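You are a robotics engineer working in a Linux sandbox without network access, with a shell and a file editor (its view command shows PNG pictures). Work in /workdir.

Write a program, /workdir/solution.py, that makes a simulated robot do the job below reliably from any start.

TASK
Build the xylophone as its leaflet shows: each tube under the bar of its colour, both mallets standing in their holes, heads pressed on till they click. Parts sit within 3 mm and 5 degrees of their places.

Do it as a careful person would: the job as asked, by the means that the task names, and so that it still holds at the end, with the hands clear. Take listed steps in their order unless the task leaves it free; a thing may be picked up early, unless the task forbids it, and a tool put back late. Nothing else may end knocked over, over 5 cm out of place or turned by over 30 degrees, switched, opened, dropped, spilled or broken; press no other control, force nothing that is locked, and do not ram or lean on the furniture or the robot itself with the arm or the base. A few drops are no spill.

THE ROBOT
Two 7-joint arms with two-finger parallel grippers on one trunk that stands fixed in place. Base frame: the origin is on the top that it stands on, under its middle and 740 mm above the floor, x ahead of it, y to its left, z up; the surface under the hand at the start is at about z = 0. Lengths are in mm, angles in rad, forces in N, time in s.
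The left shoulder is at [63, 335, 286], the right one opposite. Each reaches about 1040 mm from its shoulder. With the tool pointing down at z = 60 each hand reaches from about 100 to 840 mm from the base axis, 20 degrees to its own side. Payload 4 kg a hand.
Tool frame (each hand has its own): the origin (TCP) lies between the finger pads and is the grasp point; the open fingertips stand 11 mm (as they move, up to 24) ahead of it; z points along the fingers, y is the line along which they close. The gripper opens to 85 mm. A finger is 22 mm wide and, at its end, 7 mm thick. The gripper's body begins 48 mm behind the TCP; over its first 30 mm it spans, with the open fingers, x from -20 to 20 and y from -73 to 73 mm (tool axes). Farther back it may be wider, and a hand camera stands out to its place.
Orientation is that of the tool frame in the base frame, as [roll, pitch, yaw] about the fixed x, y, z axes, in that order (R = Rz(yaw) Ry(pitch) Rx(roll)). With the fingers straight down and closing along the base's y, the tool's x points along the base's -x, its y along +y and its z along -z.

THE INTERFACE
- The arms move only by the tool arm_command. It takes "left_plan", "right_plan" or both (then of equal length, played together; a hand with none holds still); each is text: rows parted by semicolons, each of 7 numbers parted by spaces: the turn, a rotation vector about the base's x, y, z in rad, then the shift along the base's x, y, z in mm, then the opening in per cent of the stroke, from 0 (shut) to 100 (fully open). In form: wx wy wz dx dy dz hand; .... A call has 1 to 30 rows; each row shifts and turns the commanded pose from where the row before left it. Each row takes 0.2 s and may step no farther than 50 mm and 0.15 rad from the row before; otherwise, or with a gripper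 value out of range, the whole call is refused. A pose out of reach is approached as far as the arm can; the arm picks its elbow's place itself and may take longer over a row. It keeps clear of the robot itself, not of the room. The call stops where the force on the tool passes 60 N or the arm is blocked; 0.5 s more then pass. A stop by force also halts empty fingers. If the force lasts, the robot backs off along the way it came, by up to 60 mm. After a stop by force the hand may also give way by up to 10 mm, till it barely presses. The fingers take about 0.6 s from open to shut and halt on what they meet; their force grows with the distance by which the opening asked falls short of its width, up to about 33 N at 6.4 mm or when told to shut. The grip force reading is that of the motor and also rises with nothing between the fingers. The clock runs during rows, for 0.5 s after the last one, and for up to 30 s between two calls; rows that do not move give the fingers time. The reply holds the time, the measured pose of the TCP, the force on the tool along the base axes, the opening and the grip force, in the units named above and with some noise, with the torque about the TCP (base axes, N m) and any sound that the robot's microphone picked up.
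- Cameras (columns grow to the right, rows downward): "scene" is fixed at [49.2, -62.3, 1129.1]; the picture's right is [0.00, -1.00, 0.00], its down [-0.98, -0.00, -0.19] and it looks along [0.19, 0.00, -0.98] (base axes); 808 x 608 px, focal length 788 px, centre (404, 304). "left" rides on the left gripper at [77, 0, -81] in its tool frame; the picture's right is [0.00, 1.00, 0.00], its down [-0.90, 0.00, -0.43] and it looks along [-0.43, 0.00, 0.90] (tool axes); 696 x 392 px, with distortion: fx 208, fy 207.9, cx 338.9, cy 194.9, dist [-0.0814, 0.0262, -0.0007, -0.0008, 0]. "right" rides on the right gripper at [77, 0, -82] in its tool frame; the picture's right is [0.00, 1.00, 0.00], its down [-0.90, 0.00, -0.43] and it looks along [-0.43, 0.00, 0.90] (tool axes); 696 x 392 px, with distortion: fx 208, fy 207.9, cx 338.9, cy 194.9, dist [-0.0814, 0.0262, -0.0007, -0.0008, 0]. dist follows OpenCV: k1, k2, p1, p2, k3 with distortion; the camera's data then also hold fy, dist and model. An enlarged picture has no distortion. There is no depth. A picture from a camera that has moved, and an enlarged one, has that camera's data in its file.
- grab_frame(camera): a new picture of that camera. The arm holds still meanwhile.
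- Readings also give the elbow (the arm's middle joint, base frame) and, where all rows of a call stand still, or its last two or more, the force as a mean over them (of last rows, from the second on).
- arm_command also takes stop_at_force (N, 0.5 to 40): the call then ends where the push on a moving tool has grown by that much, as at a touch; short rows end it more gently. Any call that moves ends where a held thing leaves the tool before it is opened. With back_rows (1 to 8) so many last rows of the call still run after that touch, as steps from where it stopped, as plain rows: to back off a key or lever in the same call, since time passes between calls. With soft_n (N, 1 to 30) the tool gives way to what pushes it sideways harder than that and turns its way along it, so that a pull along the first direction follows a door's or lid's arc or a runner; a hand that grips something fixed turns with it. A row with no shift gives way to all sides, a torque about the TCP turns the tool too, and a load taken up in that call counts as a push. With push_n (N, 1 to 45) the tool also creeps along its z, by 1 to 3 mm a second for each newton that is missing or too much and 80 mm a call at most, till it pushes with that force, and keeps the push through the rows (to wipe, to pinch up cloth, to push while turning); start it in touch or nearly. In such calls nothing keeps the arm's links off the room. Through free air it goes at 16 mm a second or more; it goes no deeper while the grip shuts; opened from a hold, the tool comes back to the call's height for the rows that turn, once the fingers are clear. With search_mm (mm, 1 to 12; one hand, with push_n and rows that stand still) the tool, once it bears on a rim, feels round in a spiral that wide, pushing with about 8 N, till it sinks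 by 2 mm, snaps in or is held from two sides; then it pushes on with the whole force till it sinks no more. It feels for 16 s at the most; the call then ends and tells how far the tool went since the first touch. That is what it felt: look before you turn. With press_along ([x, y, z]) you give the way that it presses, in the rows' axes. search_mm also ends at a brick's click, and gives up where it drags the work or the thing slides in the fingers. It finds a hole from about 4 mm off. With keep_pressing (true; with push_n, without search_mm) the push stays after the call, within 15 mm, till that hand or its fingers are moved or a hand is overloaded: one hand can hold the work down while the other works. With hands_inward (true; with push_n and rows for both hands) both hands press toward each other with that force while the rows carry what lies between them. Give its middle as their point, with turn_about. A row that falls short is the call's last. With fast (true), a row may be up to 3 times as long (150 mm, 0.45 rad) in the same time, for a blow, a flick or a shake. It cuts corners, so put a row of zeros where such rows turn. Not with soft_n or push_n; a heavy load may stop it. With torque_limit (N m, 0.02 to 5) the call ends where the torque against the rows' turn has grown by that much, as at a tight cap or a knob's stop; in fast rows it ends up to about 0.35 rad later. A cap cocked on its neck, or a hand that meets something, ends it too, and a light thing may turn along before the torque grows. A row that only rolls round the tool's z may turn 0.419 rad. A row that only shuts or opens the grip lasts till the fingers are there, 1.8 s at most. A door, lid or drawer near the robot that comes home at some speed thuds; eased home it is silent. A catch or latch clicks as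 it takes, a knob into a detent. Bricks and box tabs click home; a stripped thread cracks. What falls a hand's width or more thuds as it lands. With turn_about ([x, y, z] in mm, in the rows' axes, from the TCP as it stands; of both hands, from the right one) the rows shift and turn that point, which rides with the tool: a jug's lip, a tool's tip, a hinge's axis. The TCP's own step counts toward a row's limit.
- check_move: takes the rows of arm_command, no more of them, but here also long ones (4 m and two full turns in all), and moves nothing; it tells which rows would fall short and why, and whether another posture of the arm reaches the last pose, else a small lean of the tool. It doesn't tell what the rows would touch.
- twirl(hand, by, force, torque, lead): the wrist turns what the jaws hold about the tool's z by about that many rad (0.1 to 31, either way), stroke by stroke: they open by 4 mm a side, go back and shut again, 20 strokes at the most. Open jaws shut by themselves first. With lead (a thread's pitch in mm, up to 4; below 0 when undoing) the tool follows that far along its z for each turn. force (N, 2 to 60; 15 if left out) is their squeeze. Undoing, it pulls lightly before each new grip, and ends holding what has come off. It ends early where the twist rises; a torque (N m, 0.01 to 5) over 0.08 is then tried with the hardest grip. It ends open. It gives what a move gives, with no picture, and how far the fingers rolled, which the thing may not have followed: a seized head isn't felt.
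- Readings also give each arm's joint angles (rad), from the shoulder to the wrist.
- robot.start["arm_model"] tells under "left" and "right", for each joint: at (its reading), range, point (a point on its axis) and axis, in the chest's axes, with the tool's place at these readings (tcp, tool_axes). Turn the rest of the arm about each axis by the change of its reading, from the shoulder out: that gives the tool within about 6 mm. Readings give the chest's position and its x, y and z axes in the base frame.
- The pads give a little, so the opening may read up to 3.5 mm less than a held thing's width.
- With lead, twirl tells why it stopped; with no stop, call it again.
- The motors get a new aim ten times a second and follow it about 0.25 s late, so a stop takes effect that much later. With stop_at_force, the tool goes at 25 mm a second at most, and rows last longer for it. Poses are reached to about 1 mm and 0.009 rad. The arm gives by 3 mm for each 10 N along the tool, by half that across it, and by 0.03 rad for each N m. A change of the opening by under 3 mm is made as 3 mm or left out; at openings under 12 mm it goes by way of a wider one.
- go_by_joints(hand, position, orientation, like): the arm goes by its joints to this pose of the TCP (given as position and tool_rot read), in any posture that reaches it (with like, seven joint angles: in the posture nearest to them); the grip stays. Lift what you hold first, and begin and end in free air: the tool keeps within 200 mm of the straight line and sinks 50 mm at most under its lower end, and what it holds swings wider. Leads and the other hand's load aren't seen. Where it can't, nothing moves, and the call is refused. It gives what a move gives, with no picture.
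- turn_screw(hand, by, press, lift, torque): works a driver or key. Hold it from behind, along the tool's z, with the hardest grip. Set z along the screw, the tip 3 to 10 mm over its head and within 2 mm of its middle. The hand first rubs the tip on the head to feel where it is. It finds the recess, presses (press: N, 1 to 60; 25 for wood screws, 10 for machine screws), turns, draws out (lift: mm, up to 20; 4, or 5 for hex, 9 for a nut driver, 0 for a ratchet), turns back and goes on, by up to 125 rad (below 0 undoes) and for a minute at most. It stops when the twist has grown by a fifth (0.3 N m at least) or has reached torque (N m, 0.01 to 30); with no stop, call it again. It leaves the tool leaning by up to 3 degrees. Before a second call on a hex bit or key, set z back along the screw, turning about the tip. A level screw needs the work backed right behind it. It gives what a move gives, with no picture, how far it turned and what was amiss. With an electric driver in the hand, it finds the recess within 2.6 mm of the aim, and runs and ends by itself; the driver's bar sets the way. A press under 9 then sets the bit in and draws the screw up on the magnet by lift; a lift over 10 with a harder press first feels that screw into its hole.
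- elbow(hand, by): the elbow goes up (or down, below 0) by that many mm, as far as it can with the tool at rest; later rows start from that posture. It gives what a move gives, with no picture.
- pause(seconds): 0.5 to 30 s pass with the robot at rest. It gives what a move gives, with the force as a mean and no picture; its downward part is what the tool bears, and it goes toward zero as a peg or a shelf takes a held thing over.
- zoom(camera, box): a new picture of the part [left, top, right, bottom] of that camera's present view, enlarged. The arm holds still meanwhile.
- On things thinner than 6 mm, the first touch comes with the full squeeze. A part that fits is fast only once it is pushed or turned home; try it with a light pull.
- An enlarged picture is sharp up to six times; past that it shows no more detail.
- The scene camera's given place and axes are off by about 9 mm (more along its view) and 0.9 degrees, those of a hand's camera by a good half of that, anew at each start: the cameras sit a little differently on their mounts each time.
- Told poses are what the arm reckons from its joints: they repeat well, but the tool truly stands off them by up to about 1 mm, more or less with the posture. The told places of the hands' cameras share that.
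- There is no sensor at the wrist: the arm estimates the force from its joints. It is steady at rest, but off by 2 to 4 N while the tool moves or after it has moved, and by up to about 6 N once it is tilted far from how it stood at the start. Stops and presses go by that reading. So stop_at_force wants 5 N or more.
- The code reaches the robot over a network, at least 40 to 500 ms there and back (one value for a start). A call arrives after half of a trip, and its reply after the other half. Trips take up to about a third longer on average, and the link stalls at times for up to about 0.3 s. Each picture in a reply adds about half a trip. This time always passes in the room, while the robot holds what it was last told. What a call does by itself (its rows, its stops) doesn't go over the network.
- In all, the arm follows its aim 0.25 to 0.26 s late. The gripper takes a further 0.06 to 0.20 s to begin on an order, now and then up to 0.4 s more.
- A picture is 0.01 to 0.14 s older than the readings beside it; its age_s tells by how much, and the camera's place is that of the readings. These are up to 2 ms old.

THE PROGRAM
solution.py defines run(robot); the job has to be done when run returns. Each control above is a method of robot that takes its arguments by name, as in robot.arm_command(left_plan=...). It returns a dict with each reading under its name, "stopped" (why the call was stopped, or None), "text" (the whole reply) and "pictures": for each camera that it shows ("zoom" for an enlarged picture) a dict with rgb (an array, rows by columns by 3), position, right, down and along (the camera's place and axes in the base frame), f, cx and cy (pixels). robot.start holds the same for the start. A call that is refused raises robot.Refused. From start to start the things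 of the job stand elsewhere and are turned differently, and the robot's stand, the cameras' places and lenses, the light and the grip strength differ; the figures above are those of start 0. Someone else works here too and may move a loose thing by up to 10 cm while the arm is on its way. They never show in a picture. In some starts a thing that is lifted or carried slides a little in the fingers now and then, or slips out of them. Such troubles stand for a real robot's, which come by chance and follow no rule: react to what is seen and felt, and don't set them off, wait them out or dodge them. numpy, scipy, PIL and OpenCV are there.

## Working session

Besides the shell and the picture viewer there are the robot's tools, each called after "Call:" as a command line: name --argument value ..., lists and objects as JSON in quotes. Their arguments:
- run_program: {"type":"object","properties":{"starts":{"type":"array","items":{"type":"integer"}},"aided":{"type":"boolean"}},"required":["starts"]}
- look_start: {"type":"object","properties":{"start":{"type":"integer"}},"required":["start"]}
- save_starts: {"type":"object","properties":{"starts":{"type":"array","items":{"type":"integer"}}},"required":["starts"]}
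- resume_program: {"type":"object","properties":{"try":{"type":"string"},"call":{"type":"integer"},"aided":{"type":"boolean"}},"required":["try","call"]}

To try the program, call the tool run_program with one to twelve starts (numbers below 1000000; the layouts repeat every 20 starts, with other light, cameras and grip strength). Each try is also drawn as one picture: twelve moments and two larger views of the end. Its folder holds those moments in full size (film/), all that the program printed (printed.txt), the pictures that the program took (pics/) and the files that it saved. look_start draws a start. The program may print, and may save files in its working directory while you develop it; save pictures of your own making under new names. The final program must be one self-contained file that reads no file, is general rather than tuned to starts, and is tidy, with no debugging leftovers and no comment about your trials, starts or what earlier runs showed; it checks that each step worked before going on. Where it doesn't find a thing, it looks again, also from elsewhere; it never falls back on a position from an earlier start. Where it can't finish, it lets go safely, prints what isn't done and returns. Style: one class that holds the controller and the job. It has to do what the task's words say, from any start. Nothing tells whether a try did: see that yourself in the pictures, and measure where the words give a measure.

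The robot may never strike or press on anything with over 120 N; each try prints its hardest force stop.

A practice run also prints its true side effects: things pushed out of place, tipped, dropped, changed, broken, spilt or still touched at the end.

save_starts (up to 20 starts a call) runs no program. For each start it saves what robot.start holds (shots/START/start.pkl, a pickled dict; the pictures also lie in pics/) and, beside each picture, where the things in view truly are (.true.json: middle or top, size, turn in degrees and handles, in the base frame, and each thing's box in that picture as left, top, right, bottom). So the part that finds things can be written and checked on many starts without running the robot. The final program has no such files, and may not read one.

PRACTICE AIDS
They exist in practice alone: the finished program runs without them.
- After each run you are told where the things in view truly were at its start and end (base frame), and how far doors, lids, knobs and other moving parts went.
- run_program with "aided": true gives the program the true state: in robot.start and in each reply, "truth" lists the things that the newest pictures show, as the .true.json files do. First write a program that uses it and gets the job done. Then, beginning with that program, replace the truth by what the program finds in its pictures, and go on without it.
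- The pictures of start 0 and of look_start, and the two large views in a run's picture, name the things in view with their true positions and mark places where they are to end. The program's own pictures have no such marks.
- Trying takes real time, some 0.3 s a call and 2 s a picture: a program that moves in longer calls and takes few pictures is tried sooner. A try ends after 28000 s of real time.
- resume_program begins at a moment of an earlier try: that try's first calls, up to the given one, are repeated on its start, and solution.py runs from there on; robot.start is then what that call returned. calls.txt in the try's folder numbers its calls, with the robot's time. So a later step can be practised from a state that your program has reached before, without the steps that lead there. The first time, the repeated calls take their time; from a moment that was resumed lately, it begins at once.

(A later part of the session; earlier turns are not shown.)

```bash
cd /workdir && cat src/a_geometry.py src/b_models.py
```

```text
"""Builds the xylophone of the leaflet: tubes, bars, mallet sticks, mallet heads.

Every thing is a model of convex solids and flat circles. The same models serve to find
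the things in the hand cameras' pictures, to measure a part between the fingers, and to
draw the height map on which grips and ways are checked. Lengths are in mm, angles in
rad, and a pose is a 4 x 4 matrix.
"""
from functools import lru_cache
from itertools import chain, combinations, product
from types import SimpleNamespace as Record

import cv2
import numpy as np
from scipy.linalg import block_diag
from scipy.ndimage import maximum_filter1d
from scipy.optimize import least_squares
from scipy.spatial import ConvexHull
from scipy.spatial.transform import Rotation

DEG = np.pi / 180
UP = np.array([0.0, 0.0, 1.0])
HANDS = ("left", "right")


# ---------------------------------------------------------------- geometry

def pose(position=(0, 0, 0), turn=(0, 0, 0)):
    result = np.eye(4)
    result[:3, :3] = cv2.Rodrigues(np.array(turn, float))[0]
    result[:3, 3] = position
    return result


def pose_from_axes(position, x, y, z):
    result = pose(position)
    result[:3, :3] = Rotation.from_matrix(np.column_stack([x, y, z])).as_matrix()
    return result


def inverse(frame):
    return np.linalg.inv(frame)


def apply(frame, points):
    return np.asarray(points, float) @ frame[:3, :3].T + frame[:3, 3]


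def raised(frame, height):
    return pose(height * UP) @ frame


def difference(start, end):
    """The turn and the shift, in base axes, that lead from one pose to another."""
    turn = Rotation.from_matrix(end[:3, :3] @ start[:3, :3].T).as_rotvec()
    return np.r_[turn, end[:3, 3] - start[:3, 3]]


def alike(first, second, shift, turn=0.3):
    step = difference(first, second)
    return np.linalg.norm(step[:3]) < turn and np.linalg.norm(step[3:]) < shift


def nudged(frame, step, pivot=None):
    """The pose turned about a pivot (by default its origin) and shifted, in base axes."""
    pivot = frame[:3, 3] if pivot is None else pivot
    return pose(pivot + step[3:], step[:3]) @ pose(-pivot) @ frame


def unit(vector):
    return vector / np.linalg.norm(vector, axis=-1, keepdims=True)


def downward(position, yaw, pitch=0.0):
    """A tool pose with the fingers down and the camera on the side given by yaw."""
    return pose(position, yaw * UP) @ pose(turn=(np.pi, 0, 0)) @ pose(turn=(0, pitch, 0))


def circle(radius, centre=(0, 0, 0), count=48):
    angles = np.linspace(0, 2 * np.pi, count, endpoint=False)
    return radius * np.column_stack([np.cos(angles), np.sin(angles), 0 * angles]) + centre


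def lathe(*profile, count=48):
    return np.vstack([circle(radius, (0, 0, z), count) for radius, z in profile])


def block(xs, ys, zs):
    return np.array(list(product(xs, ys, zs)), float)


def prism(xs, corners):
    return np.array([(x, y, z) for x in xs for y, z in corners], float)


def skin(solids, spacing):
    """Points spread over the surface of convex solids."""
    points = []
    for solid in solids:
        for a, b, c in solid[ConvexHull(solid).simplices]:
            count = int(np.linalg.norm([a - b, b - c, c - a], axis=1).max() / spacing) + 1
            i, j = np.triu_indices(count + 1)
            points.append(a + np.outer(i, b - a) / count + np.outer(j - i, c - a) / count)
    points = np.vstack(points)
    corners = np.vstack(solids)
    kept = np.unique(np.round(points / (0.6 * spacing)), axis=0, return_index=True)[1]
    return np.vstack([points[kept], corners])


# ---------------------------------------------------------------- the hand and the arm

STROKE = 85.0
PAD_HALF_WIDTH = 11.0


def finger_tip(gap):
    """How far the fingertips stand ahead of the TCP at an opening."""
    return np.sqrt(57.5 ** 2 - (gap / 2 - 5.5) ** 2) - 33.0


@lru_cache(maxsize=None)
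def finger_solids(gap):
    y, tip = gap / 2, finger_tip(gap)
    knuckle = -88 + 0.3 * (STROKE - gap)
    side = [
        block((-11, 11), (y, y + 7.5), (tip - 38, tip)),
        prism((-9, 9), [(y + 5, tip - 5), (y + 12.5, tip - 6), (y + 32, tip - 47),
                        (y + 2, tip - 47)]),
        prism((-15, 15), [(y + 21, tip - 45), (y + 33, tip - 48), (69, knuckle),
                          (64, knuckle - 8), (30, -88)]),
        prism((-20, 20), [(y + 1, tip - 38), (y + 14, tip - 40), (20, -80), (6, -78)]),
    ]
    return side + [solid * (1, -1, 1) for solid in side]


HAND_BODY = [
    prism((-20, 20), [(-22, -47), (22, -47), (43, -78), (-43, -78), (38, -95), (-38, -95)]),
    lathe((30, -84), (40, -96), (42, -240), (56, -265), (56, -360), count=12),
    block((-59, -30), (-19, 19), (-118, -75)),
    prism((-17, 17), [(60, -87), (84, -75), (101, -106), (77, -119), (35, -126), (35, -112)]
          )[:, [1, 0, 2]],
    block((25, 73), (-47, 47), (-168, -134)),
]
BODY_POINTS = skin(HAND_BODY, 9)


@lru_cache(maxsize=None)
def finger_points(gap):
    return skin(finger_solids(gap), 5)


def hand_points(gap):
    return np.vstack([finger_points(gap), BODY_POINTS])


def read_arm(start, hand):
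    """The arm's joints in the base frame, from the model that the robot gives."""
    model = start["arm_model"][hand]
    chest = pose_from_axes(start["chest position"], *start["chest axes"])
    return Record(at=np.array(model["at"]), range=np.array(model["range"]),
                  points=apply(chest, model["point"]),
                  axes=unit(np.array(model["axis"]) @ chest[:3, :3].T),
                  tool=chest @ pose_from_axes(model["tcp"], *model["tool_axes"]))


def forward(arm, angles):
    """The tool's pose, and each joint's point and axis, at these joint angles."""
    link, points, axes = np.eye(4), [], []
    for point, axis, angle in zip(arm.points, arm.axes, angles - arm.at):
        points.append(apply(link, point))
        axes.append(link[:3, :3] @ axis)
        joint = pose(point, angle * axis)
        joint[:3, 3] -= joint[:3, :3] @ point
        link = link @ joint
    return link @ arm.tool, np.array(points), np.array(axes)


def posture(arm, target):
    """Joint angles that reach a pose with the elbow up and clear of the other arm, or None."""
    wrist = apply(target, (0, 0, -310)) - arm.points[1]
    from_other = apply(target, [(0, 0, -310), (0, 0, -150)])[:, :2] - arm.points[1, :2] * (1, -1)
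    if not 265 < np.linalg.norm(wrist) < 722 or np.linalg.norm(from_other, axis=1).min() < 215:
        return None
    heading = np.arctan2(wrist[1], wrist[0]) * arm.axes[0, 2]
    free = [0, 1, 3, 4, 5, 6]
    for swivel in (0, 0.5, -0.5, 1, -1):
        angles = np.array([heading + swivel, 0.4, swivel, 1.6, 0, 1.1, 0])
        for _ in range(25):
            tool, points, axes = forward(arm, angles)
            error = difference(tool, target) / (1, 1, 1, 300, 300, 300)
            if np.abs(error).max() < 2e-3:
                break
            slopes = np.hstack([axes, np.cross(axes, tool[:3, 3] - points) / 300])[free]
            step = np.linalg.solve(slopes @ slopes.T + 2e-3 * np.eye(6), slopes @ error)
            angles[free] += step * min(1, 0.8 / np.abs(step).max())
        else:
            continue
        if np.cos(angles[4]) < -0.5:
            angles[4:] = angles[4] + np.pi, -angles[5], angles[6] + np.pi
        angles = (angles + np.pi) % (2 * np.pi) - np.pi
        spare = np.minimum(angles - arm.range[:, 0], arm.range[:, 1] - angles)
        if (spare > (0.2, 0.1, 0.1, 0.04, 0.2, 0.06, 0.15)).all() and points[3, 2] > 340:
            return angles
    return None




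# ---------------------------------------------------------------- the things

NOTES = ("red", "orange", "yellow", "green", "blue")
TUBE_HEIGHTS = (75, 66, 58, 48, 42)
BAR_LENGTHS = (190, 179, 168, 157, 146)
RING_PLACES = (105, 63, 21, -21, -63)
MALLET_HOLES = ((32, -115), (-32, -115))
PIN_SHARE = 0.276
PLATE_TOP, RAIL_TOP, PIN_TOP = 76.0, 94.0, 113.0
COLLAR, BAR_THICKNESS, HEAD_HEIGHT = 12.0, 12.0, 23.0
STICK_LENGTH, HANDLE_LENGTH = 170.0, 70.0
HOLE_DEPTH, SOCKET_DEPTH = 45.0, 13.5


def solid(points, colour=None):
    return Record(points=points, colour=colour)


def mark(points, colour=None, outside=False):
    """A level outline, anticlockwise from above, and the colour that it bounds."""
    return Record(points=points, colour=colour, outside=outside)


def tube_model(colour, height):
    neck = height - COLLAR
    return Record(
        kind="tube", colour=colour, height=height, width=30.0,
        feet=[(0, 0, 0)], entry=4.0, drops=(0, 4, 9, 15),
        solids=[solid(lathe((13.9, neck), (14.7, neck + 1), (14.7, height - 1), (13.9, height))),
                solid(lathe((10.8, 0), (12.3, 2), (12.3, neck)))],
        marks=[mark(circle(10.9, (0, 0, height)), "dark")])


def bar_model(colour, length):
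    top = BAR_THICKNESS
    holes = [(side * PIN_SHARE * length, 0, top) for side in (-1, 1)]
    return Record(
        kind="bar", colour=colour, length=length, width=28.0,
        feet=holes, entry=2.2, drops=(0, 3, 6),
        solids=[solid(block((-length / 2, length / 2), (-14, 14), (0, top)), "rosewood")],
        marks=[mark(circle(8, (0, 0, top)), colour)] + [mark(circle(2.8, hole)) for hole in holes])


def stick_model():
    end = STICK_LENGTH
    return Record(
        kind="stick", colour="black", length=end, width=7.0,
        feet=[(0, 0, 0)], entry=4.0, drops=(0, 8),
        solids=[solid(lathe((4, 0), (5.35, 2), (5.35, HANDLE_LENGTH)), "black"),
                solid(lathe((3.25, HANDLE_LENGTH), (3.25, end - 2), (2.3, end)))],
        marks=[])


def head_model():
    top = HEAD_HEIGHT
    return Record(
        kind="head", colour="white", height=top, width=25.0,
        feet=[(0, 0, 0)], entry=3.0, drops=(0,),
        solids=[solid(lathe((11, 0), (12.5, 2), (12.5, top - 3), (10, top)))],
        marks=[mark(circle(11.8, (0, 0, top - 1)), "white")])


def frame_model():
    solids = [solid(block((-65, 65), (-135, 135), (0, PLATE_TOP)), "beech")]
    marks = [mark(circle(6.25, (x, y, PLATE_TOP)), "dark") for x, y in MALLET_HOLES]
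    for colour, y in zip(NOTES, RING_PLACES):
        marks += [mark(circle(19, (0, y, PLATE_TOP)), colour),
                  mark(circle(14.66, (0, y, PLATE_TOP)), colour, outside=True)]
    for side in (-1, 1):
        pins = np.array([(side * PIN_SHARE * length, y, 0)
                         for length, y in zip(BAR_LENGTHS, RING_PLACES)])
        along = unit(pins[0] - pins[-1])
        across = 5.5 * np.cross(along, UP)
        first, last = pins[0] + 20 * along, pins[-1] - 20 * along
        strip = np.array([first + across, first - across, last - across, last + across])
        marks.append(mark(strip + RAIL_TOP * UP, "black"))
        solids.append(solid(np.vstack([strip + PLATE_TOP * UP, strip + RAIL_TOP * UP])))
        solids += [solid(lathe((2.5, RAIL_TOP), (2.5, PIN_TOP), count=8) + pin) for pin in pins]
    return Record(kind="frame", solids=solids, marks=marks)


def rest_model():
    beams = [solid(block((x - 5, x + 5), (-42, 42), (0, 21))) for x in (-52, 52)]
    return Record(kind="rest", solids=[solid(block((-60, 60), (-42, 42), (0, 5)))] + beams)


def leaflet_model():
    """The leaning sheet, with its origin in the middle of its foot."""
    sheet = np.array([(x, y, z) for x, z in ((0, 2), (193, 265)) for y in (-210, 210)], float)
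    return Record(kind="leaflet", solids=[solid(sheet, "white")], marks=[])


FRAME, REST, LEAFLET = frame_model(), rest_model(), leaflet_model()
LEAFLET_STEPS = [block((x, 200), (-210, 210), (0, 1.37 * (x + 8))) for x in range(0, 193, 8)]


def kit():
    """The parts in the leaflet's order, each with its seat and how deep it goes in there."""
    def part(name, model, seat, depth, base=None):
        return Record(name=name, model=model, seat=pose(seat), depth=depth, base=base, pose=None,
                      last_seen=None, seated=False, failures=[], setbacks=0)

    tubes = [part(f"{colour} tube", tube_model(colour, height), (0, y, PLATE_TOP + COLLAR - height), height - COLLAR)
             for colour, height, y in zip(NOTES, TUBE_HEIGHTS, RING_PLACES)]
    bars = [part(f"{colour} bar", bar_model(colour, length), (0, y, RAIL_TOP), PIN_TOP - RAIL_TOP)
            for colour, length, y in zip(NOTES, BAR_LENGTHS, RING_PLACES)]
    stick, head = stick_model(), head_model()
    sticks = [part(f"{order} stick", stick, (x, y, PLATE_TOP - HOLE_DEPTH), HOLE_DEPTH)
              for order, (x, y) in zip(("first", "second"), MALLET_HOLES)]
    heads = [part(base.name.replace("stick", "head"), head,
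                  apply(base.seat, (0, 0, STICK_LENGTH - SOCKET_DEPTH)), SOCKET_DEPTH, base)
             for base in sticks]
    return tubes[::-1], bars, sticks, heads


def frame_under(bars):
    """The frame as it looks with these bars on it: their dots show instead of the rings."""
    dots = [mark(apply(bar.seat, bar.model.marks[0].points), bar.model.colour) for bar in bars]
    rest = [part for part in FRAME.marks if all(part.colour != dot.colour for dot in dots)]
    return Record(kind="frame", solids=FRAME.solids, marks=dots + rest)


def placed_solids(model, placed):
    return [apply(placed, part.points) for part in model.solids]


def middle_of(model, placed):
    """The middle of a part's first solid."""
    return apply(placed, model.solids[0].points.mean(axis=0))
```

```bash
cd /workdir && cat src/c_vision.py src/d_map.py src/d_search.py
```

```text
# ---------------------------------------------------------------- pictures

TABLE_TINT = (0.13, 0.25)

# Each colour is a region in r = log(R/G), y = log(G/B) and the log of the relative
# brightness v; its terms are all positive inside the region.
COLOUR_RULES = {
    "red": lambda r, y, v: (r - 0.45, 0.1 + 0.35 * r - y, y + 0.2),
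    "orange": lambda r, y, v: (r - 0.42, r - 0.22 - 0.4 * y, y - 0.1 - 0.35 * r),
    "yellow": lambda r, y, v: (y - 0.35 - r, r + 0.1, y - 0.52),
    "green": lambda r, y, v: (-0.1 - r, y),
    "blue": lambda r, y, v: (0.1 - r, -0.22 - y),
    "rosewood": lambda r, y, v: (r - y + 0.02, r - 0.06, y + 0.25, (0.1 - v) / 3),
    "beech": lambda r, y, v: (r - 0.23, y - 0.6 * r, 0.35 + r - y),
    "black": lambda r, y, v: (0.14 - r + 0.3 * np.maximum(-v - 0.8, 0), r + 0.3,
                              0.16 - y + 0.3 * np.maximum(-v - 0.8, 0), y + 0.35, (-0.3 - v) / 3),
    "white": lambda r, y, v: (0.2 - 0.5 * r - y, 0.16 - r, r + 0.15, y + 0.2, (v + 0.8) / 3),
}


def tints(image):
    logs = np.log(cv2.GaussianBlur(image, (0, 0), 1.0) + 6)
    return logs[..., 0] - logs[..., 1], logs[..., 1] - logs[..., 2], logs.mean(axis=2)


def colour_cast(views):
    """How far a camera shifts the tints, judged by the commonest one: the table's."""
    samples = np.hstack([np.reshape(tints(view.image[::4, ::4])[:2], (2, -1)) for view in views]).T
    mode = np.median(samples, axis=0)
    for radius in (0.15, 0.1, 0.06, 0.06):
        mode = np.median(samples[np.linalg.norm(samples - mode, axis=1) < radius], axis=0)
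    return mode - TABLE_TINT


def make_view(picture, lens, gap):
    """A picture with its camera's corrected pose and a mask of what the fingers leave free."""
    told = pose_from_axes(picture["position"], picture["right"], picture["down"], picture["along"])
    view = Record(image=cv2.GaussianBlur(picture["rgb"].astype(np.float32), (0, 0), 0.7),
                  told=told, camera=told @ lens.correction, tool=told @ inverse(lens.mount),
                  focal=picture["f"], middle=np.array([picture["cx"], picture["cy"]]) - 0.5,
                  lens=lens, likeness={})
    view.free = np.zeros(view.image.shape[:2], np.float32)
    view.free[3:-3, 3:-3] = 1
    return masked(view, [apply(view.tool, points) for points in finger_solids(round(gap)) + HAND_BODY[:1]])


def masked(view, solids):
    """The view without what these solids hide."""
    free = view.free.copy()
    for points in solids:
        hull = cv2.convexHull(project(view, points).astype(np.int32))
        cv2.fillConvexPoly(free, hull, 0)
        cv2.polylines(free, [hull], True, 0, int(view.focal / 40))
    return Record(**{**vars(view), "free": free})


def project(view, points):
    seen = (points - view.camera[:3, 3]) @ view.camera[:3, :3]
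    return view.focal * seen[..., :2] / np.maximum(seen[..., 2:], 5) + view.middle


def on_level(view, pixels, height):
    """Where the rays through these pixels meet a level plane."""
    rays = np.insert((pixels - view.middle) / view.focal, 2, 1, axis=-1) @ view.camera[:3, :3].T
    eye = view.camera[:3, 3]
    return eye + rays * (height - eye[2]) / np.minimum(rays[..., 2:], -0.05)


def sample(image, pixels):
    grid = np.atleast_3d(pixels.T).T.astype(np.float32) if pixels.ndim == 2 else pixels
    values = cv2.remap(image, grid.astype(np.float32), None, cv2.INTER_LINEAR)
    return values.reshape(pixels.shape[:-1] + image.shape[2:])


def likeness(view, colour):
    """For each pixel, from 0 to 1, how well it has a colour."""
    if colour not in view.likeness:
        r, y, v = tints(view.image)
        v = v - np.percentile(v[::4, ::4], 65)
        if colour == "dark":
            values = -v / 1.4
        else:
            terms = COLOUR_RULES[colour](r - view.lens.cast[0], y - view.lens.cast[1], v)
            values = 0.5 + 0.5 * np.tanh(np.min(terms, axis=0) / 0.07)
        view.likeness[colour] = values.astype(np.float32)
    return view.likeness[colour]


def facing(view, placed, flat):
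    """Whether a mark is turned far enough toward the camera to show its colour."""
    return unit(view.camera[:3, 3] - apply(placed, flat.points.mean(axis=0))) @ placed[:3, 2] > 0.25


def contour(view, model, placed, heights=None):
    """Points on the model's edges that a view should show, with outward normals in pixels."""
    drawn = [part for part in model.solids if model.kind != "frame" or part.colour]
    shapes = [project(view, apply(placed, part.points)).astype(np.float32) for part in drawn]
    orders = [cv2.convexHull(shape, returnPoints=False).ravel() for shape in shapes]
    loops = [(part.points[order], part.colour, 1, part) for part, order in zip(drawn, orders)]
    for part in model.marks:
        if facing(view, placed, part):
            loops.append((part.points, part.colour, 1 if part.outside else -1, None))
    found = []
    for loop, (corners, colour, sense, owner) in enumerate(loops):
        corners = np.vstack([corners, corners[:1]])
        steps = np.diff(project(view, apply(placed, corners)), axis=0)
        run = np.r_[0, np.cumsum(np.linalg.norm(steps, axis=1) + 1e-6)]
        count = int(np.clip(run[-1] / 6, 12, 160))
        at = np.interp((np.arange(count) + 0.5) * run[-1] / count, run, np.arange(len(run)))
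        edge = at.astype(int)
        points = corners[edge] + (at - edge)[:, None] * (corners[edge + 1] - corners[edge])
        pixels = project(view, apply(placed, points))
        kept = np.ones(count, bool)
        for part, shape, order in zip(drawn, shapes, orders):
            if owner is not None and part is not owner:
                kept &= ~within(shape[order], pixels)
        normals = sense * unit(steps[edge][:, ::-1] * (1, -1) + 1e-9)
        weights = np.full(count, (0.5 if not colour else 1 if owner else 1.5) / np.sqrt(count))
        columns = points, pixels, normals, np.full(count, colour or ""), weights, np.full(count, loop)
        found.append([column[kept] for column in columns])
    points, pixels, normals, colours, weights, loops = map(np.concatenate, zip(*found))
    shown = sample(view.free, pixels) > 0.99
    if heights is not None:
        shown &= in_sight(heights, apply(placed, points), view.camera[:3, 3])
    return Record(points=points[shown], pixels=pixels[shown], normals=normals[shown],
                  colours=colours[shown], weights=weights[shown], loops=loops[shown],
                  share=weights[shown].sum() / weights.sum())


def within(polygon, pixels):
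    sides = np.roll(polygon, -1, axis=0) - polygon
    offsets = pixels[:, None] - polygon
    left = sides[:, 0] * offsets[..., 1] - sides[:, 1] * offsets[..., 0]
    return (left > -1.5 * np.linalg.norm(sides, axis=1)).all(axis=1)


def across(edges, offsets):
    return edges.pixels[:, None] + edges.normals[:, None] * np.asarray(offsets)[:, None]


def colour_profiles(view, edges, offsets):
    """For each edge point, the likeness of its own colour along its normal."""
    lines = across(edges, offsets)
    profiles = np.zeros(lines.shape[:2])
    for colour in set(edges.colours) - {""}:
        own = edges.colours == colour
        profiles[own] = sample(likeness(view, colour), lines[own])
    return profiles


def find_edges(view, edges, reach, by_colour=False, by_contrast=True):
    """For each edge point, the offset in pixels of the picture's edge, and its strength."""
    offsets = np.linspace(-reach, reach, 2 * int(max(reach / 1.2, 6)) + 1)
    inner, outer = (sample(view.image, across(edges, offsets + side)) for side in (-1, 1))
    steps = np.linalg.norm(inner - outer, axis=2) / (np.linalg.norm(inner + outer, axis=2) + 150)
    steps *= 33 * by_contrast
    if by_colour:
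        inner, outer = (colour_profiles(view, edges, offsets + side) for side in (-2, 2))
        steps = np.where(edges.colours[:, None] == "", steps, 2 * (inner - outer))
    steps *= sample(view.free, across(edges, offsets))
    best = np.argmax(steps * np.exp(-0.5 * (offsets / reach) ** 2), axis=1).clip(1, len(offsets) - 2)
    before, peak, after = (steps[np.arange(len(best)), best + k] for k in (-1, 0, 1))
    bend = np.minimum(before - 2 * peak + after, -1e-6)
    gaps = offsets[best] + np.clip(0.5 * (before - after) / bend, -1, 1) * (offsets[1] - offsets[0])
    return gaps, np.clip(peak - 0.25, 0, 1) * (np.abs(gaps) < 0.95 * reach)


def fit(views, model, guess, spread, reach, heights=None, axes=None):
    """The pose at which a model's edges lie on those of the pictures.

    The guess may be off by `spread`: three turns and three shifts in the frame `axes`.
    Edges are sought up to `reach` mm from it, first by colour and at last by contrast.
    """
    axes = pose(guess[:3, 3]) if axes is None else axes
    spread, state = np.asarray(spread, float), np.zeros(6)
    rest = inverse(axes) @ guess
    scales = [view.focal / np.linalg.norm(guess[:3, 3] - view.camera[:3, 3]) for view in views]
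    stages = [reach, reach, reach / 2, reach / 4, 0, 0]
    for stage in stages:
        placed = axes @ pose(state[3:], state[:3]) @ rest
        slopes, swells, gaps, weights = [], [], [], []
        for view, scale in zip(views, scales):
            edges = contour(view, model, placed, heights)
            if len(edges.points) < 8:
                continue
            width = max(stage * scale, 4) if stage else max(0.8 * scale, 3)
            gap, strength = find_edges(view, edges, width, by_colour=stage > 0, by_contrast=stage < 3)
            moved = [project(view, apply(axes @ pose(s[3:], s[:3]) @ rest, edges.points))
                     for s in state + 1e-4 * np.eye(6)]
            slopes.append(((moved - edges.pixels) * edges.normals).sum(axis=2).T / 1e-4 / width)
            swells.append((edges.loops[:, None] == np.unique(edges.loops)) * (0.5 + 0.15 * scale) / width)
            gaps.append(gap / width)
            weights.append(strength)
        if not gaps:
            break
        slopes = np.hstack([np.vstack(slopes) * spread, block_diag(*swells)])
        gaps, weights, step = np.hstack(gaps), np.hstack(weights), np.zeros(slopes.shape[1])
        pull = np.r_[state / spread, step[6:]]
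        for tolerance in (1, 0.5, 0.3, 0.2):
            trust = 3 * weights / (1 + ((gaps - slopes @ step) / tolerance) ** 2)
            step = np.linalg.solve((slopes.T * trust) @ slopes + np.eye(len(step)),
                                   (slopes.T * trust) @ gaps - pull)
        state = state + step[:6] * spread
    return axes @ pose(state[3:], state[:3]) @ rest


def agreement(view, model, placed, heights=None):
    """How well a picture bears out a pose (0 to 1), and what share of the edges it can show."""
    edges = contour(view, model, placed, heights)
    if len(edges.points) < 12:
        return 0.0, 0.0
    depth = max(2.5, 1.2 * view.focal / np.linalg.norm(placed[:3, 3] - view.camera[:3, 3]))
    inside, outside = colour_profiles(view, edges, (-depth, depth)).T
    gap, strength = find_edges(view, edges, depth + 1)
    sharp = strength * (np.abs(gap) < 0.7 * depth)
    step = np.clip((inside - outside) / 0.45, -1, 1)
    support = np.where(edges.colours == "", sharp, 0.6 * step + 0.4 * sharp * (step > -0.2))
    return float(np.average(support, weights=edges.weights)), edges.share


# ---------------------------------------------------------------- the height map

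MAP_CORNER = np.array([-350.0, -1200.0])
MAP_SHAPE = (2200, 1400)


def height_map(solids, margin=0):
    """The height of the highest solid over each square millimetre, widened by a margin."""
    heights = np.zeros(MAP_SHAPE, np.float32)
    for points in sorted(solids, key=lambda points: points[:, 2].max()):
        hull = cv2.convexHull(np.round(points[:, :2] - MAP_CORNER).astype(np.int32))
        top = float(points[:, 2].max())
        cv2.fillConvexPoly(heights, hull, top)
        if margin:
            cv2.polylines(heights, [hull], True, top, 2 * margin)
    return heights


def height_under(heights, points):
    cells = np.round(points[..., :2] - MAP_CORNER).astype(int)
    return heights[cells[..., 1].clip(0, MAP_SHAPE[0] - 1), cells[..., 0].clip(0, MAP_SHAPE[1] - 1)]


def headroom(heights, points):
    return float((points[:, 2] - height_under(heights, points)).min())


def in_sight(heights, points, eye):
    rays = points[:, None] + unit(eye - points)[:, None] * np.geomspace(4, 220, 64)[:, None]
    return (rays[..., 2] > height_under(heights, rays) - 1).all(axis=1)


# ---------------------------------------------------------------- finding things

LEVEL = (1e-4, 1e-4, 0.3, 25, 25, 0.2)


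def blobs(view, colour, area, height):
    """The middles, on a level plane, of the patches of a colour whose area is in a range."""
    middles = []
    for threshold in (0.4, 0.85):
        mask = ((likeness(view, colour) > threshold) & (view.free > 0)).astype(np.uint8)
        _, _, sizes, pixels = cv2.connectedComponentsWithStats(mask)
        for size, pixel in zip(sizes[1:, cv2.CC_STAT_AREA], pixels[1:]):
            middle = on_level(view, pixel, height)
            depth = (middle - view.camera[:3, 3]) @ view.camera[:3, 2]
            if (area[0] < size * (depth / view.focal) ** 2 < area[1]
                    and all(np.linalg.norm(middle - other) > 5 for other in middles)):
                middles.append(middle)
    return middles


def frame_guesses(view):
    """Frame poses at which two coloured patches are rings, or the dots of bars over them."""
    for height in (PLATE_TOP, RAIL_TOP + BAR_THICKNESS):
        patches = [(place, middle) for colour, place in zip(NOTES, RING_PLACES)
                   for middle in blobs(view, colour, (70, 1100), height)]
        for (first, start), (second, end) in product(patches, patches):
            if first > second + 50 and abs(np.linalg.norm(start - end) / (first - second) - 1) < 0.08:
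                along = unit(start - end)
                yield pose_from_axes((start - first * along) * (1, 1, 0), np.cross(along, UP), along, UP)


def resting(model):
    """How a part is laid out: the pose that has a patch of it over the origin, and that patch."""
    def way(point, height, turn, colour, area, spread=LEVEL):
        return Record(pose=pose(height * UP, turn) @ pose(-np.array(point, float)), height=height,
                      colour=colour, area=area, spread=spread)

    if model.kind == "bar":
        return way((0, 0, BAR_THICKNESS), BAR_THICKNESS, (0, 0, 0), model.colour, (60, 400))
    if model.kind == "stick":
        return way((0, 0, HANDLE_LENGTH / 2), 19, (0, 90 * DEG, 0), "black", (350, 1400))
    colour, least = ("dark", 80) if model.kind == "tube" else ("white", 200)
    return way((0, 0, model.height), model.height, (0, 0, 0), colour, (least, 900),
               (1e-4, 1e-4, 1e-4, 25, 25, 0.2))


def at_rest(model, placed):
    """Whether a part is as it was laid out, rather than as it may be after a fall."""
    usual = resting(model).pose
    slopes = np.arccos(np.clip([placed[2, 2], usual[2, 2]], -1, 1))
    heights = [middle_of(model, frame)[2] for frame in (placed, usual)]
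    return np.ptp(slopes) < 0.05 and np.ptp(heights) < 3.5


def core(piece):
    """Points well inside a solid or a mark."""
    middle = piece.points.mean(axis=0)
    points = piece.points[::1 + len(piece.points) // 24]
    return np.vstack([middle + share * (points - middle) for share in (0.3, 0.55, 0.8)])


def fill(view, colour, points, weights=1.0):
    """How little a picture lacks a colour at a set of points, or at each of several sets."""
    pixels = project(view, points)
    weights = weights * sample(view.free, pixels)
    lack = (1 - sample(likeness(view, colour), pixels)) * weights
    return 1 - lack.sum(axis=-1) / (weights.sum(axis=-1) + 0.1)


def cover(view, model, placed, heights=None):
    """How well a part's main solid and its coloured marks are filled with their colours."""
    shown = [flat for flat in model.marks if flat.colour == model.colour and facing(view, placed, flat)]
    fills = []
    for piece in [model.solids[0], *shown]:
        points = apply(placed, core(piece))
        weights = 1.0 if heights is None else in_sight(heights, points, view.camera[:3, 3])
        fills.append(fill(view, piece.colour or model.colour, points, weights))
    return float(min(fills))


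def support(views, model, placed, heights):
    """How well pictures bear out a part's edges and colours, and what share of it they can show."""
    scores, shares = np.transpose([agreement(view, model, placed, heights) for view in views])
    covers = np.array([cover(view, model, placed, heights) for view in views])
    return np.average(scores * np.minimum(1, covers / 0.65), weights=shares + 1e-6), shares.max()


def sightings(view, model, heights):
    """The poses at which a picture may show a part at rest, each with its support."""
    way, found = resting(model), []
    for middle in blobs(view, way.colour, way.area, way.height):
        if not in_sight(heights, middle[None], view.camera[:3, 3])[0]:
            continue
        yaws = np.arange(0, 180, 7.5) * DEG if way.spread[2] > 0.01 else (0,)
        best = max((pose(middle * (1, 1, 0), yaw * UP) for yaw in yaws),
                   key=lambda option: cover(view, model, option @ way.pose))
        if cover(view, model, best @ way.pose) < 0.3:
            continue
        for turn in (0, np.pi) if model.kind == "stick" else (0,):
            placed = fit([view], model, best @ pose(turn=turn * UP) @ way.pose, way.spread, 10,
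                         heights, pose(middle))
            found.append((*support([view], model, placed, heights), placed))
    return found


def crossings(views, colour, area):
    """The points at which the rays to patches of a colour in two pictures meet."""
    points = []
    for pair in combinations(views, 2):
        eyes = np.array([view.camera[:3, 3] for view in pair])
        for ends in product(*(blobs(view, colour, area, 40) for view in pair)):
            rays = unit(np.array(ends) - eyes)
            lengths = np.linalg.lstsq(rays.T * (1, -1), eyes[1] - eyes[0])[0]
            first, second = eyes + lengths[:, None] * rays
            point = (first + second) / 2
            if (np.linalg.norm(first - second) < 10 and -10 < point[2] < 160
                    and all(np.linalg.norm(point - other) > 6 for other in points)):
                points.append(point)
    return points


def tumbles(views, model, heights):
    """The poses at which pictures from different places may show a part that has fallen."""
    body, upright, lying = model.solids[0], (0, 0, 0), (0, 90 * DEG, 0)
    if model.kind == "bar":
        ways = [(model.marks[0], (60, 500), upright), (body, (2000, 9000), (np.pi, 0, 0))]
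    else:
        ways = [(body, (150, 3000), lying)] + [(body, (150, 3000), upright)] * (model.kind != "stick")
    turns = Rotation.from_euler("yz", list(product((0, 8, -8, 16, -16, 26, -26, 38, -38, 50, -50),
                                                   np.arange(0, 360, 7.5))), degrees=True)
    found = []
    for patch, area, attitude in ways:
        centre = patch.points.mean(axis=0)
        options = (turns * Rotation.from_rotvec(attitude)).as_matrix()
        offsets = (np.vstack([core(piece) for piece in model.solids[:1 + (model.kind == "tube")]])
                   - centre) @ options.transpose(0, 2, 1)
        for point in crossings(views, patch.colour or model.colour, area):
            fills = np.mean([fill(view, body.colour or model.colour, point + offsets) for view in views], axis=0)
            fills *= (point[2] + offsets[..., 2] > height_under(heights, point + offsets) - 8).mean(axis=1) > 0.9
            tried = []
            for index in np.argsort(-fills)[:60]:
                if fills[index] < 0.4 or len(tried) == 4:
                    break
                placed = pose_from_axes(point, *options[index].T) @ pose(-centre)
                if not any(alike(placed, other, np.inf) for other in tried):
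                    tried.append(placed)
                    for reach in (12, 4):
                        placed = fit(views, model, placed, (0.2, 0.2, 0.2, 8, 8, 8), reach, heights, pose(point))
                    found.append((*support(views, model, placed, heights), placed))
    return found


def on_table(model, placed):
    """A measured pose, set on the table if it all but touches it."""
    lowest = np.vstack(placed_solids(model, placed))[:, 2].min()
    return raised(placed, -lowest) if lowest < 3 else placed
```

```bash
cd /workdir && cat src/e_paths.py harness.py; cat lg.sh sm.sh vw.py rv.py ed.py build.sh
```

```text
# ---------------------------------------------------------------- ways

def tilt_and_spin(tool):
    """A tool pose's orientation as a spin about the vertical, followed by a tilt."""
    axis = np.cross(-UP, tool[:3, 2])
    tilt = axis / np.sinc(np.arccos(np.clip(-tool[2, 2], -1, 1)) / np.pi)
    upright = pose(turn=-tilt) @ tool
    return tilt, np.arctan2(upright[1, 0], upright[0, 0])


def sweep(shoulder, start, end, wrist_turn):
    """Poses from start to end that keep off the shoulder, the last joint turning as given."""
    wrists = [apply(tool, (0, 0, -150)) - shoulder for tool in (start, end)]
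    (first_tilt, first_spin), (last_tilt, last_spin) = tilt_and_spin(start), tilt_and_spin(end)
    swing = np.linalg.norm([*(last_tilt - first_tilt), wrist_turn])
    count = int(min(max(np.linalg.norm(wrists[1] - wrists[0]) / 40, swing / 0.26), 24)) + 1
    line = np.linspace(*wrists, count + 1)
    radii = np.linalg.norm(line[:, :2], axis=1, keepdims=True)
    line[:, :2] *= np.maximum(1, min(radii[0], radii[-1], 320) / radii)
    headings = np.unwrap(np.arctan2(line[:, 1], line[:, 0]))
    twist = last_spin - first_spin - (headings[-1] - headings[0])
    twist -= 2 * np.pi * np.round((twist + wrist_turn) / (2 * np.pi))
    spins = first_spin + headings - headings[0] + np.linspace(0, twist, count + 1)
    tilts = np.linspace(first_tilt, last_tilt, count + 1)
    return [pose(shoulder + wrist, tilt) @ downward((0, 0, 0), spin) @ pose((0, 0, 150))
            for wrist, tilt, spin in zip(line, tilts, spins)]


def plan_rows(poses, gap, stride=46.0, turn=0.14):
    """The rows of an arm plan that leads through these poses in steps no longer than given."""
    rows = []
    for start, end in zip(poses, poses[1:]):
        step = difference(start, end)
        count = int(max(np.linalg.norm(step[:3]) / turn, np.linalg.norm(step[3:]) / stride)) + 1
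        numbers = np.r_[step / count, np.clip(100 * gap / STROKE, 0, 100)]
        rows += [" ".join(f"{number:.5f}" for number in numbers)] * count
    return rows


def zoom_box(lens, tool, points):
    """The box in a hand camera's picture that holds these points."""
    seen = apply(inverse(tool @ lens.mount @ lens.correction), points)
    slopes = seen[:, :2] / np.maximum(seen[:, 2:], 0.5 * np.linalg.norm(seen, axis=1)[:, None])
    squares = (slopes ** 2).sum(axis=1, keepdims=True)
    pixels = lens.middle + lens.focal * slopes * (1 + lens.bend[0] * squares
                                                  + lens.bend[1] * squares ** 2)
    low, high = pixels.min(axis=0), pixels.max(axis=0)
    half = lens.size / 2 * np.clip(((high - low) / lens.size).max(), 0.18, 0.6)
    middle = np.clip((low + high) / 2, half + 2, lens.size - half - 2)
    return np.r_[middle - half, middle + half].astype(int).tolist()


def read_lens(picture, tool):
    camera = pose_from_axes(*(picture[key] for key in ("position", "right", "down", "along")))
    return Record(mount=inverse(tool) @ camera, correction=np.eye(4), cast=(0, 0), sure=False,
                  focal=picture["f"], middle=np.array([picture["cx"], picture["cy"]]),
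                  bend=picture["dist"], size=np.array(picture["rgb"].shape[1::-1]))


def mount_correction(views, frames):
    """The camera's offset on its mount that makes one level frame of those seen in the views."""
    points = np.vstack([part.points[::6] for part in FRAME.marks])
    targets = [project(view, apply(frame, points)) for view, frame in zip(views, frames)]
    shown = [sample(view.free, pixels) > 0.5 for view, pixels in zip(views, targets)]

    def errors(state):
        world = apply(pose((*state[6:8], 0), state[8] * UP) @ levelled(frames[0]), points)
        gaps = []
        for view, target, kept in zip(views, targets, shown):
            trial = Record(camera=view.told @ pose(state[3:6], state[:3]), focal=view.focal,
                           middle=view.middle)
            scale = np.linalg.norm(world.mean(axis=0) - view.told[:3, 3]) / view.focal
            gaps.append((project(trial, world) - target)[kept].ravel() * scale / np.sqrt(kept.sum()))
        return np.r_[np.concatenate(gaps), 10 * state[:3], 0.02 * state[3:6]]

    result = least_squares(errors, np.zeros(9), x_scale="jac")
    return pose(result.x[3:6], result.x[:3]), np.sqrt(2 * result.cost / len(views))


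def levelled(frame):
    return pose(frame[:3, 3] * (1, 1, 0), np.arctan2(frame[1, 0], frame[0, 0]) * UP)


# ---------------------------------------------------------------- grips

MARGINS = (0, 2, 5, 9)  # room round other things, and what a grip costs that leaves less
CROWDING_COSTS = (np.inf, 7.0, 1.5, 0.5)


def grips(model):
    """The ways to hold a part, best first: the tool's pose in the part's frame and its cost."""
    if model.kind == "bar":
        ways = [((x, 0, 3 + 6 * np.cos(pitch * DEG) + PAD_HALF_WIDTH * abs(np.sin(pitch * DEG))), 6, pitch,
                 abs(x) / 70 + (abs(pitch) + max(pitch, 0)) / 50 + 1.5 * (pitch > 20))
                for x in (0, 30, -30, 55, -55, 72, -72) for pitch in (0, -20, 20, -40, 40, -55, 55)]
    elif model.kind == "stick":
        ways = [((0, 0, z), 5, pitch, abs(z - 105) / 30 + abs(pitch + 45) / 20)
                for z in (105, 95, 115) for pitch in (-45, -55, -35, -65, -75, -90)]
        ways.append(((0, 0, 90), 2.5, -90, 3))
    else:
        bite = 7.0 if model.kind == "tube" else 9.0
        ways = [((0, 0, model.height - 5), bite, pitch, abs(pitch) / 40 + max(pitch, 0) / 20)
                for pitch in (0, -12, 12, -25, 25, -40, 40, -55)]
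        ways.append(((0, 0, model.height - 8), 4, -55, 2))
    tip = finger_tip(model.width)
    found = [Record(pose=downward(point, 0, pitch * DEG) @ pose((0, 0, bite - tip)), cost=cost)
             for point, bite, pitch, cost in ways]
    if model.kind == "bar":
        overturn = pose(BAR_THICKNESS * UP, (np.pi, 0, 0))
        found += [Record(pose=overturn @ grip.pose, cost=grip.cost) for grip in found]
    return sorted(found, key=lambda grip: grip.cost)


def spins(model):
    """The turns about its own z axis that leave a part as it is."""
    return [pose(turn=angle * DEG * UP) for angle in range(0, 360, 180 if model.kind == "bar" else 15)]


def crowding(maps, tool, gaps):
    """What it costs to have the hand at a pose, by how near it comes to other things."""
    points = apply(tool, np.vstack([hand_points(round(gaps[0]))]
                                   + [finger_points(round(gap)) for gap in gaps[1:]]))
    points[:, 2] -= 0.06 * np.maximum(np.linalg.norm(points - tool[:3, 3], axis=1) - 35, 0)
    for heights, cost in zip(maps, CROWDING_COSTS):
        if headroom(heights, points) < 0.8:
            return cost
    return 0.0


def strain(arm, tool):
    """What it costs an arm to have its tool at a pose, by its reach and the turn of its wrist."""
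    x, y, z = apply(tool, (0, 0, -310)) - arm.points[1]
    twist = np.angle(np.exp(1j * (tilt_and_spin(tool)[1] - np.arctan2(y, x))))
    reach = np.linalg.norm((x, y, z))
    return 0.08 * twist ** 2 + (max(reach - 600, 360 - reach, 0) / 100) ** 2


def mistrust(part, tool):
    """What a tool pose costs for being like those with which the work on a part went wrong."""
    return 2.5 * sum(alike(tool, failure.tool, 25) for failure in part.failures)


def cheapest(arm, options, height):
    """Of the options for a tool pose, the cheapest that the arm reaches, also higher up."""
    costs = [option.cost + strain(arm, option.tool) for option in options]
    for index in np.argsort(costs)[:14]:
        tool = options[index].tool
        if np.isfinite(costs[index]) and all(
                posture(arm, raised(tool, lift)) is not None for lift in (0, height)):
            return Record(**{**vars(options[index]), "cost": costs[index]})
    return None


def centred(model, grip):
    """A grip as it is once the closing pads have squared the part up between them."""
    part = inverse(grip)
    if model.kind == "bar":
        wrong, right = part[:3, 1], np.array([0, np.sign(part[1, 1]), 0])
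    else:
        wrong, right = part[:3, 2], unit(part[:3, 2] * (1, 0, 1))
    axis = part[:3, 0 if model.kind == "bar" else 2]
    held = part[:3, 3] + axis * ((np.array([0, 0, 18]) - part[:3, 3]) @ axis)
    return inverse(nudged(part, np.r_[np.cross(wrong, right), 0, -held[1], 0], held))


# ======== development harness
import pickle as _pk, time as _time, traceback as _tb, functools as _ft
np.set_printoptions(precision=3,suppress=True,linewidth=200)
_LOG=open('log.txt','w'); _VIEWS=[]; _SNAPS=[]; _FITS=[]; _J=[None]; _depth=[0]
def _log(*a): print('%6.1f'%_J[0].state['clock'],' '*_depth[0],*a,file=_LOG,flush=True)
def _fmt(a):
    if isinstance(a,Record) and hasattr(a,'model'): return a.name
    if isinstance(a,Record) and hasattr(a,'image'): return 'view%d'%a.index
    if isinstance(a,Record): return '{'+' '.join('%s=%s'%(k,_fmt(v)) for k,v in vars(a).items() if k!='spin')+'}'
    if isinstance(a,np.ndarray) and a.shape==(4,4):
        t,s=tilt_and_spin(a) if a[2,2]<-.05 else (a[:3,2],0); return '<%.1f %.1f %.1f|%d %d>'%(*a[:3,3],s/DEG,np.linalg.norm(t)/DEG)
    if isinstance(a,np.ndarray): return str(a) if a.size<10 else 'arr'
    if isinstance(a,(list,tuple)): return '['+','.join(map(_fmt,a[:14]))+']'
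    if isinstance(a,float): return '%.2f'%a
    return str(a)
def _trace(name):
    f=getattr(XylophoneBuilder,name,None)
    if f is None: return
    def g(self,*a,**k):
        _log('>',name,*map(_fmt,a));_depth[0]+=1
        if name in('choose','insert','look_for','set_aside'): _SNAPS.append(_pk.dumps({k:v for k,v in vars(self).items() if k not in('robot','state')}|{'clock':self.state['clock'],'state':{k:v for k,v in self.state.items() if k not in('pictures','truth')},'arg':a}))
        try: r=f(self,*a,**k)
        except Exception as e: _log('!!',name,repr(e)[:200]);raise
        finally: _depth[0]-=1
        if r is not None: _log('<',name,_fmt(r))
        return r
    setattr(XylophoneBuilder,name,g)
for _n in 'take insert choose travel go_by_joints calibrate sits find_parts find_frame survey enter set_aside press look_for look_for_frame let_go plan find_fallen inspect stand_upright'.split(): _trace(_n)
_make_view=make_view
def make_view(picture,lens,gap):
    v=_make_view(picture,lens,gap);v.index=len(_VIEWS)
    _VIEWS.append(dict(jpg=cv2.imencode('.jpg',picture['rgb'][...,::-1],[1,97])[1],pic={k:x for k,x in picture.items() if k!='rgb'},lens=lens,gap=gap,hand=_J[0].hand,clock=_J[0].state['clock']));return v
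_fit=fit
def fit(views,model,guess,spread,reach,heights=None,axes=None):
    r=_fit(views,model,guess,spread,reach,heights,axes)
    who=_tb.extract_stack(limit=2)[0].name
    if who not in('sightings','tumbles','find_frame','find_leaflet','<listcomp>') and views:
        v=views[-1];e=contour(v,model,r,heights);_FITS.append((v.index,who,model.kind,getattr(model,'colour',''),guess,r,e.pixels))
        p=middle_of(model,r) if model.kind!='frame' else r[:3,3];d=difference(guess,r)
        _log('fit',who,model.kind,'view%d'%v.index,'at',r[:3,3].round(1),'d',d[:3].round(3),d[3:].round(1),'agree %.2f %.2f'%agreement(v,model,r,heights))
    return r
_mc=mount_correction
def mount_correction(*a):
    r=_mc(*a);_log('mount',difference(np.eye(4),r[0]),r[1]);return r
class _Robot:
    def __init__(s,r): s.r=r;s.start=r.start;s.Refused=r.Refused;s.n=0;s.truth={}
    def __getattr__(s,n):
        def call(**k):
            s.n+=1
            r=getattr(s.r,n)(**k);h=_J[0].hand
            for t in r.get('truth') or []:
                if isinstance(t,dict) and 'centre' in t and True:
                    key=(t['name'],tuple(t['centre']),t.get('tilt'))
                    if key not in s.truth and s.n>30 and n=='zoom': _log('   TRUE',t['name'],t['centre'],t.get('yaw'),t.get('tilt'))
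                    if n=='zoom': s.truth[key]=1
            if h+'_position' in r and n!='zoom':
                x=[l for l in r['text'].split('\n') if l and not l.startswith(('left','right','chest','clock'))]
                _log('#%d'%s.n,n[:3],h[0],len(k.get(h+'_plan','').split(';')),{a:b for a,b in k.items() if not a.endswith('plan') and n=='arm_command'} or '',r[h+'_position'],'F',r[h+'_wrist_force'],'gap',r[h+'_finger_gap'],'q',*['%.1f'%a for a in r[h+'_joint angles']],' | '.join(x).replace("the force on the tool changed by as much as was asked; the commanded pose now lies on the row's line, as far along as the tool got",'')[:300])
            if 'heard' in r.get('text','') and not s.truth.get('k'): s.truth['k']=1;_log('keys',{k:v for k,v in r.items() if not k.startswith(('left','right','truth','text','chest'))})
            if n=='check_move' and 'every row' not in r['text']: _log('check',r['text'][:400].replace('\n',' | '))
            return r
        return call
def _judge(robot):
    T=robot.grab_frame(camera='scene').get('truth')
    if not T: return
    _pk.dump((robot.start.get('truth'),T),open('truth.pkl','wb'))
def run(robot):
    t0=_time.time();j=XylophoneBuilder(_Robot(robot));_J[0]=j
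    try: j.build()
    except Exception: _tb.print_exc(file=_LOG);print('CRASH',_tb.format_exc()[-300:])
    try: _judge(robot)
    except Exception: _tb.print_exc(file=_LOG)
    _log('end',_time.time()-t0,_time.process_time(),len(_VIEWS))
    _pk.dump((_VIEWS,_FITS),open('views.pkl','wb'));_pk.dump(_SNAPS,open('snaps.pkl','wb'))
#!/bin/bash
# lg.sh run_dir pattern lines
awk -v p="$2" '$0~p{f=1} f' runs/*$1/log.txt | grep -v "> feel\|< feel\|> settle\|> find_parts\|> plan\|> take\|> install\|!! install\|!! take" | sed 's/  */ /g; s/, / /g' | cut -c1-${4:-200} | head -${3:-50}
#!/bin/bash
# sm.sh batch : summary
for d in runs/$1_start*; do echo "== $d $(tail -1 $d/log.txt | cut -c1-60)"; grep -h "!!" $d/log.txt | awk '{t=$1; $1="";$2="";$3=""; if($0!=p) print "  ",t,$0; p=$0}' | cut -c1-150 | head -${2:-12}
awk '/> insert/{printf "%s%s:",substr($4,1,1),substr($5,1,1)} /> enter/{split($8,a,"|"); z=a[1]; f=1} f&&/stop_at_force/{s=$0; sub(/.*0} \[/,"",s); split(s,b,"[],[]"); if($0~/stopped/) printf "%.1f! ", b[3]-z; else printf ". "; f=0} /> press/{p=1} p&&/heard: snap/{s=$0; sub(/.*force.: /,"",s); sub(/}.*/,"",s); printf "snap%s ",s; p=0} END{print ""}' $d/log.txt; done
"""python vw.py run_dir idx... : montage of logged views with fitted edges"""
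import sys,pickle,cv2,numpy as np
from mont import mont
def load(d): return pickle.load(open(d+'/views.pkl','rb'))
if __name__=='__main__':
    import glob
    d=glob.glob('runs/*'+sys.argv[1])[-1] if not sys.argv[1].startswith('runs') else sys.argv[1]
    V,F=load(d);ims=[];args=sys.argv[2:];raw='raw' in args;big='big' in args
    for i in [int(a) for a in args if a.lstrip('-').isdigit()]:
        i%=len(V);im=cv2.imdecode(V[i]['jpg'],1)
        if big: im=cv2.resize(im,None,fx=2,fy=2,interpolation=cv2.INTER_CUBIC)
        s=2 if big else 1
        for k,f in enumerate([f for f in F if f[0]==i]):
            if raw: break
            for p in f[6]: cv2.circle(im,tuple(np.round(((p+.5)*s-.5)*16).astype(int)),12,[(0,255,0),(255,0,255),(0,255,255),(255,255,0)][k%4],-1,cv2.LINE_AA,4)
        cv2.putText(im,str(i),(5,20),0,.7,(0,0,255),2);ims.append(im)
    mont(ims,1 if big else 2,'v/a.jpg')
from dev import *
import glob,types
def run_dir(n): return sorted(glob.glob('runs/*'+n))[-1]
def load(n): return pickle.load(open(run_dir(n)+'/views.pkl','rb'))
def view(V,i):
    v=V[i];r=make_view(dict(v['pic'],rgb=cv2.imdecode(v['jpg'],1)[...,::-1]),v['lens'],v['gap']);r.index=i;return r
def model_of(kind,colour):
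    return FRAME if kind=='frame' else [p.model for s in kit() for p in s if p.model.kind==kind and p.model.colour==colour][0]
def snap(n,clock):
    S=[pickle.loads(s) for s in pickle.load(open(run_dir(n)+'/snaps.pkl','rb'))]
    s=min(S,key=lambda s:abs(s['clock']-clock));j=XylophoneBuilder.__new__(XylophoneBuilder);vars(j).update(s);return j
def sub(f,a,b):
    s=open(f).read();assert a in s,(f,a);open(f,'w').write(s.replace(a,b,1))
def between(f,a,b,new):
    s=open(f).read();i=s.index(a);j=s.index(b,i) if b else len(s);open(f,'w').write(s[:i]+new+s[j:])
G,M,C,H,S,P,J=['src/'+n+'.py' for n in 'a_geometry b_models c_vision d_map d_search e_paths f_job'.split()]
#!/bin/bash
cd /workdir; cat src/*.py > lib.py
if [ "$1" = final ]; then cp lib.py solution.py; else cat lib.py harness.py > solution.py; fi
```

```bash
cd /workdir && sed -n 468,505p src/f_job.py; ./sm.sh 015 14
```

```text
        overturned = part.model.kind == "bar" and part.pose[2, 2] < -0.5
        places = [placed for placed in self.spare_places(part, on_end=overturned)
                  if not alike(placed, part.pose, 8, 1)]
        if due:
            places = [placed for placed in places
                      if self.plan_for(part, placed, [seat], direct.cost - 1.5 if direct else np.inf)]
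        return places and self.plan_for(part, part.pose, places) or direct

    def neighbours(self, point, reach):
        """The loose parts round a point, the nearest first."""
        def distance(part):
            return np.linalg.norm((middle_of(part.model, part.pose) - point)[:2])

        loose = [part for part in self.parts if part.pose is not None and not part.seated]
        return sorted((part for part in loose if distance(part) < reach), key=distance)

    def supposing(self, parts, placed, question):
        """The answer to a question if these parts were at a pose, or gone."""
        poses = [part.pose for part in parts]
        for part in parts:
            part.pose = placed
        answer = question()
        for part, before in zip(parts, poses):
            part.pose = before
        return answer

    def trapped_by(self, part):
        """A loose part that would be hard to take from under this one, once it is seated."""
        seat = self.seat(part)
        for other in self.neighbours(seat[:3, 3], 220) if part.model.kind == "bar" else ():
            if other is not part:
                later = self.supposing([part], seat, lambda: self.ease(other))
                if later > 2.5 and later > self.ease(other) + 1 and self.plan(other):
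                    return other
        return None

    def blocked_by(self, part):
        """The nearest loose part that can be taken, if this one has a roomy grip without its neighbours."""
== runs/015_start160  686.0  end 823.684056520462 70.817701614 103
bt:. gt:. yt:. ot:. rt:. rb:. ob:. yb:. gb:. bb:. fs:. ss:. fh:. snap12 sh:. snap12 
== runs/015_start162  618.5  end 813.4919910430908 76.280464019 118
   332.9    RuntimeError('the yellow bar slipped out')
   363.8    RuntimeError('the green bar is not where it was')
bt:. gt:. yt:. ot:. rt:. rb:. ob:. bb:. yb:. gb:. fs:-0.7! . ss:. sh:. snap17 fh:. snap12 
== runs/015_start163  684.9  end 887.3114533424377 88.212795987 124
   299.7    RuntimeError('the red bar is not where it was')
   422.1    RuntimeError('the frame is not where it was')
   451.6    RuntimeError('the right hand did not get there')
   532.3    RuntimeError('the first stick does not sit')
   571.2    RuntimeError('the frame is not where it was')
bt:. gt:. yt:. ot:. rt:. ob:. yb:. gb:. bb:. rb:rb:rb:. fs:. ss:ss:. fh:. snap17 sh:. snap17 
== runs/015_start169  603.4  end 787.2325618267059 73.82543254 110
   342.8    RuntimeError('the yellow bar slipped out')
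bt:. gt:. yt:. ot:. rt:. rb:. ob:. gb:. bb:. yb:. fs:. ss:. fh:. snap17 sh:. snap17 
== runs/015_start172  644.3  end 811.2635822296143 76.051130973 105
bt:. gt:. yt:. ot:. rt:. rb:. ob:. yb:. gb:. bb:. fs:. ss:. fh:. snap17 sh:. snap17 
== runs/015_start173  995.6  end 1227.7486622333527 106.398065951 161
   490.2    RuntimeError('the frame is not where it was')
   614.0    RuntimeError('the first stick does not sit')
   657.1    RuntimeError('the first stick is not where it was')
   747.7    RuntimeError('the frame is not where it was')
bt:. gt:. yt:. ot:. rt:. rb:-0.3! -0.8! -0.1! . ob:. yb:. gb:-0.6! . bb:. fs:fs:fs:fs:1.2! 1.5! 1.1! . ss:ss:ss:ss:ss:ss:ss:ss:
== runs/015_start174  634.3  end 817.8670241832733 88.299827714 116
   411.7    RuntimeError('the blue bar slipped out')
bt:. gt:. yt:. ot:. rt:. ob:. rb:. yb:. gb:. bb:. fs:. ss:. fh:. snap17 sh:. snap17 
== runs/015_start176  619.1  end 835.8332459926605 85.214863521 113
bt:. gt:. yt:. ot:. rt:. rb:. yb:. gb:. bb:. ob:. fs:. ss:. fh:. snap17 sh:-0.1! -0.2! -0.3! -0.2! -0.2! . snap17 
```

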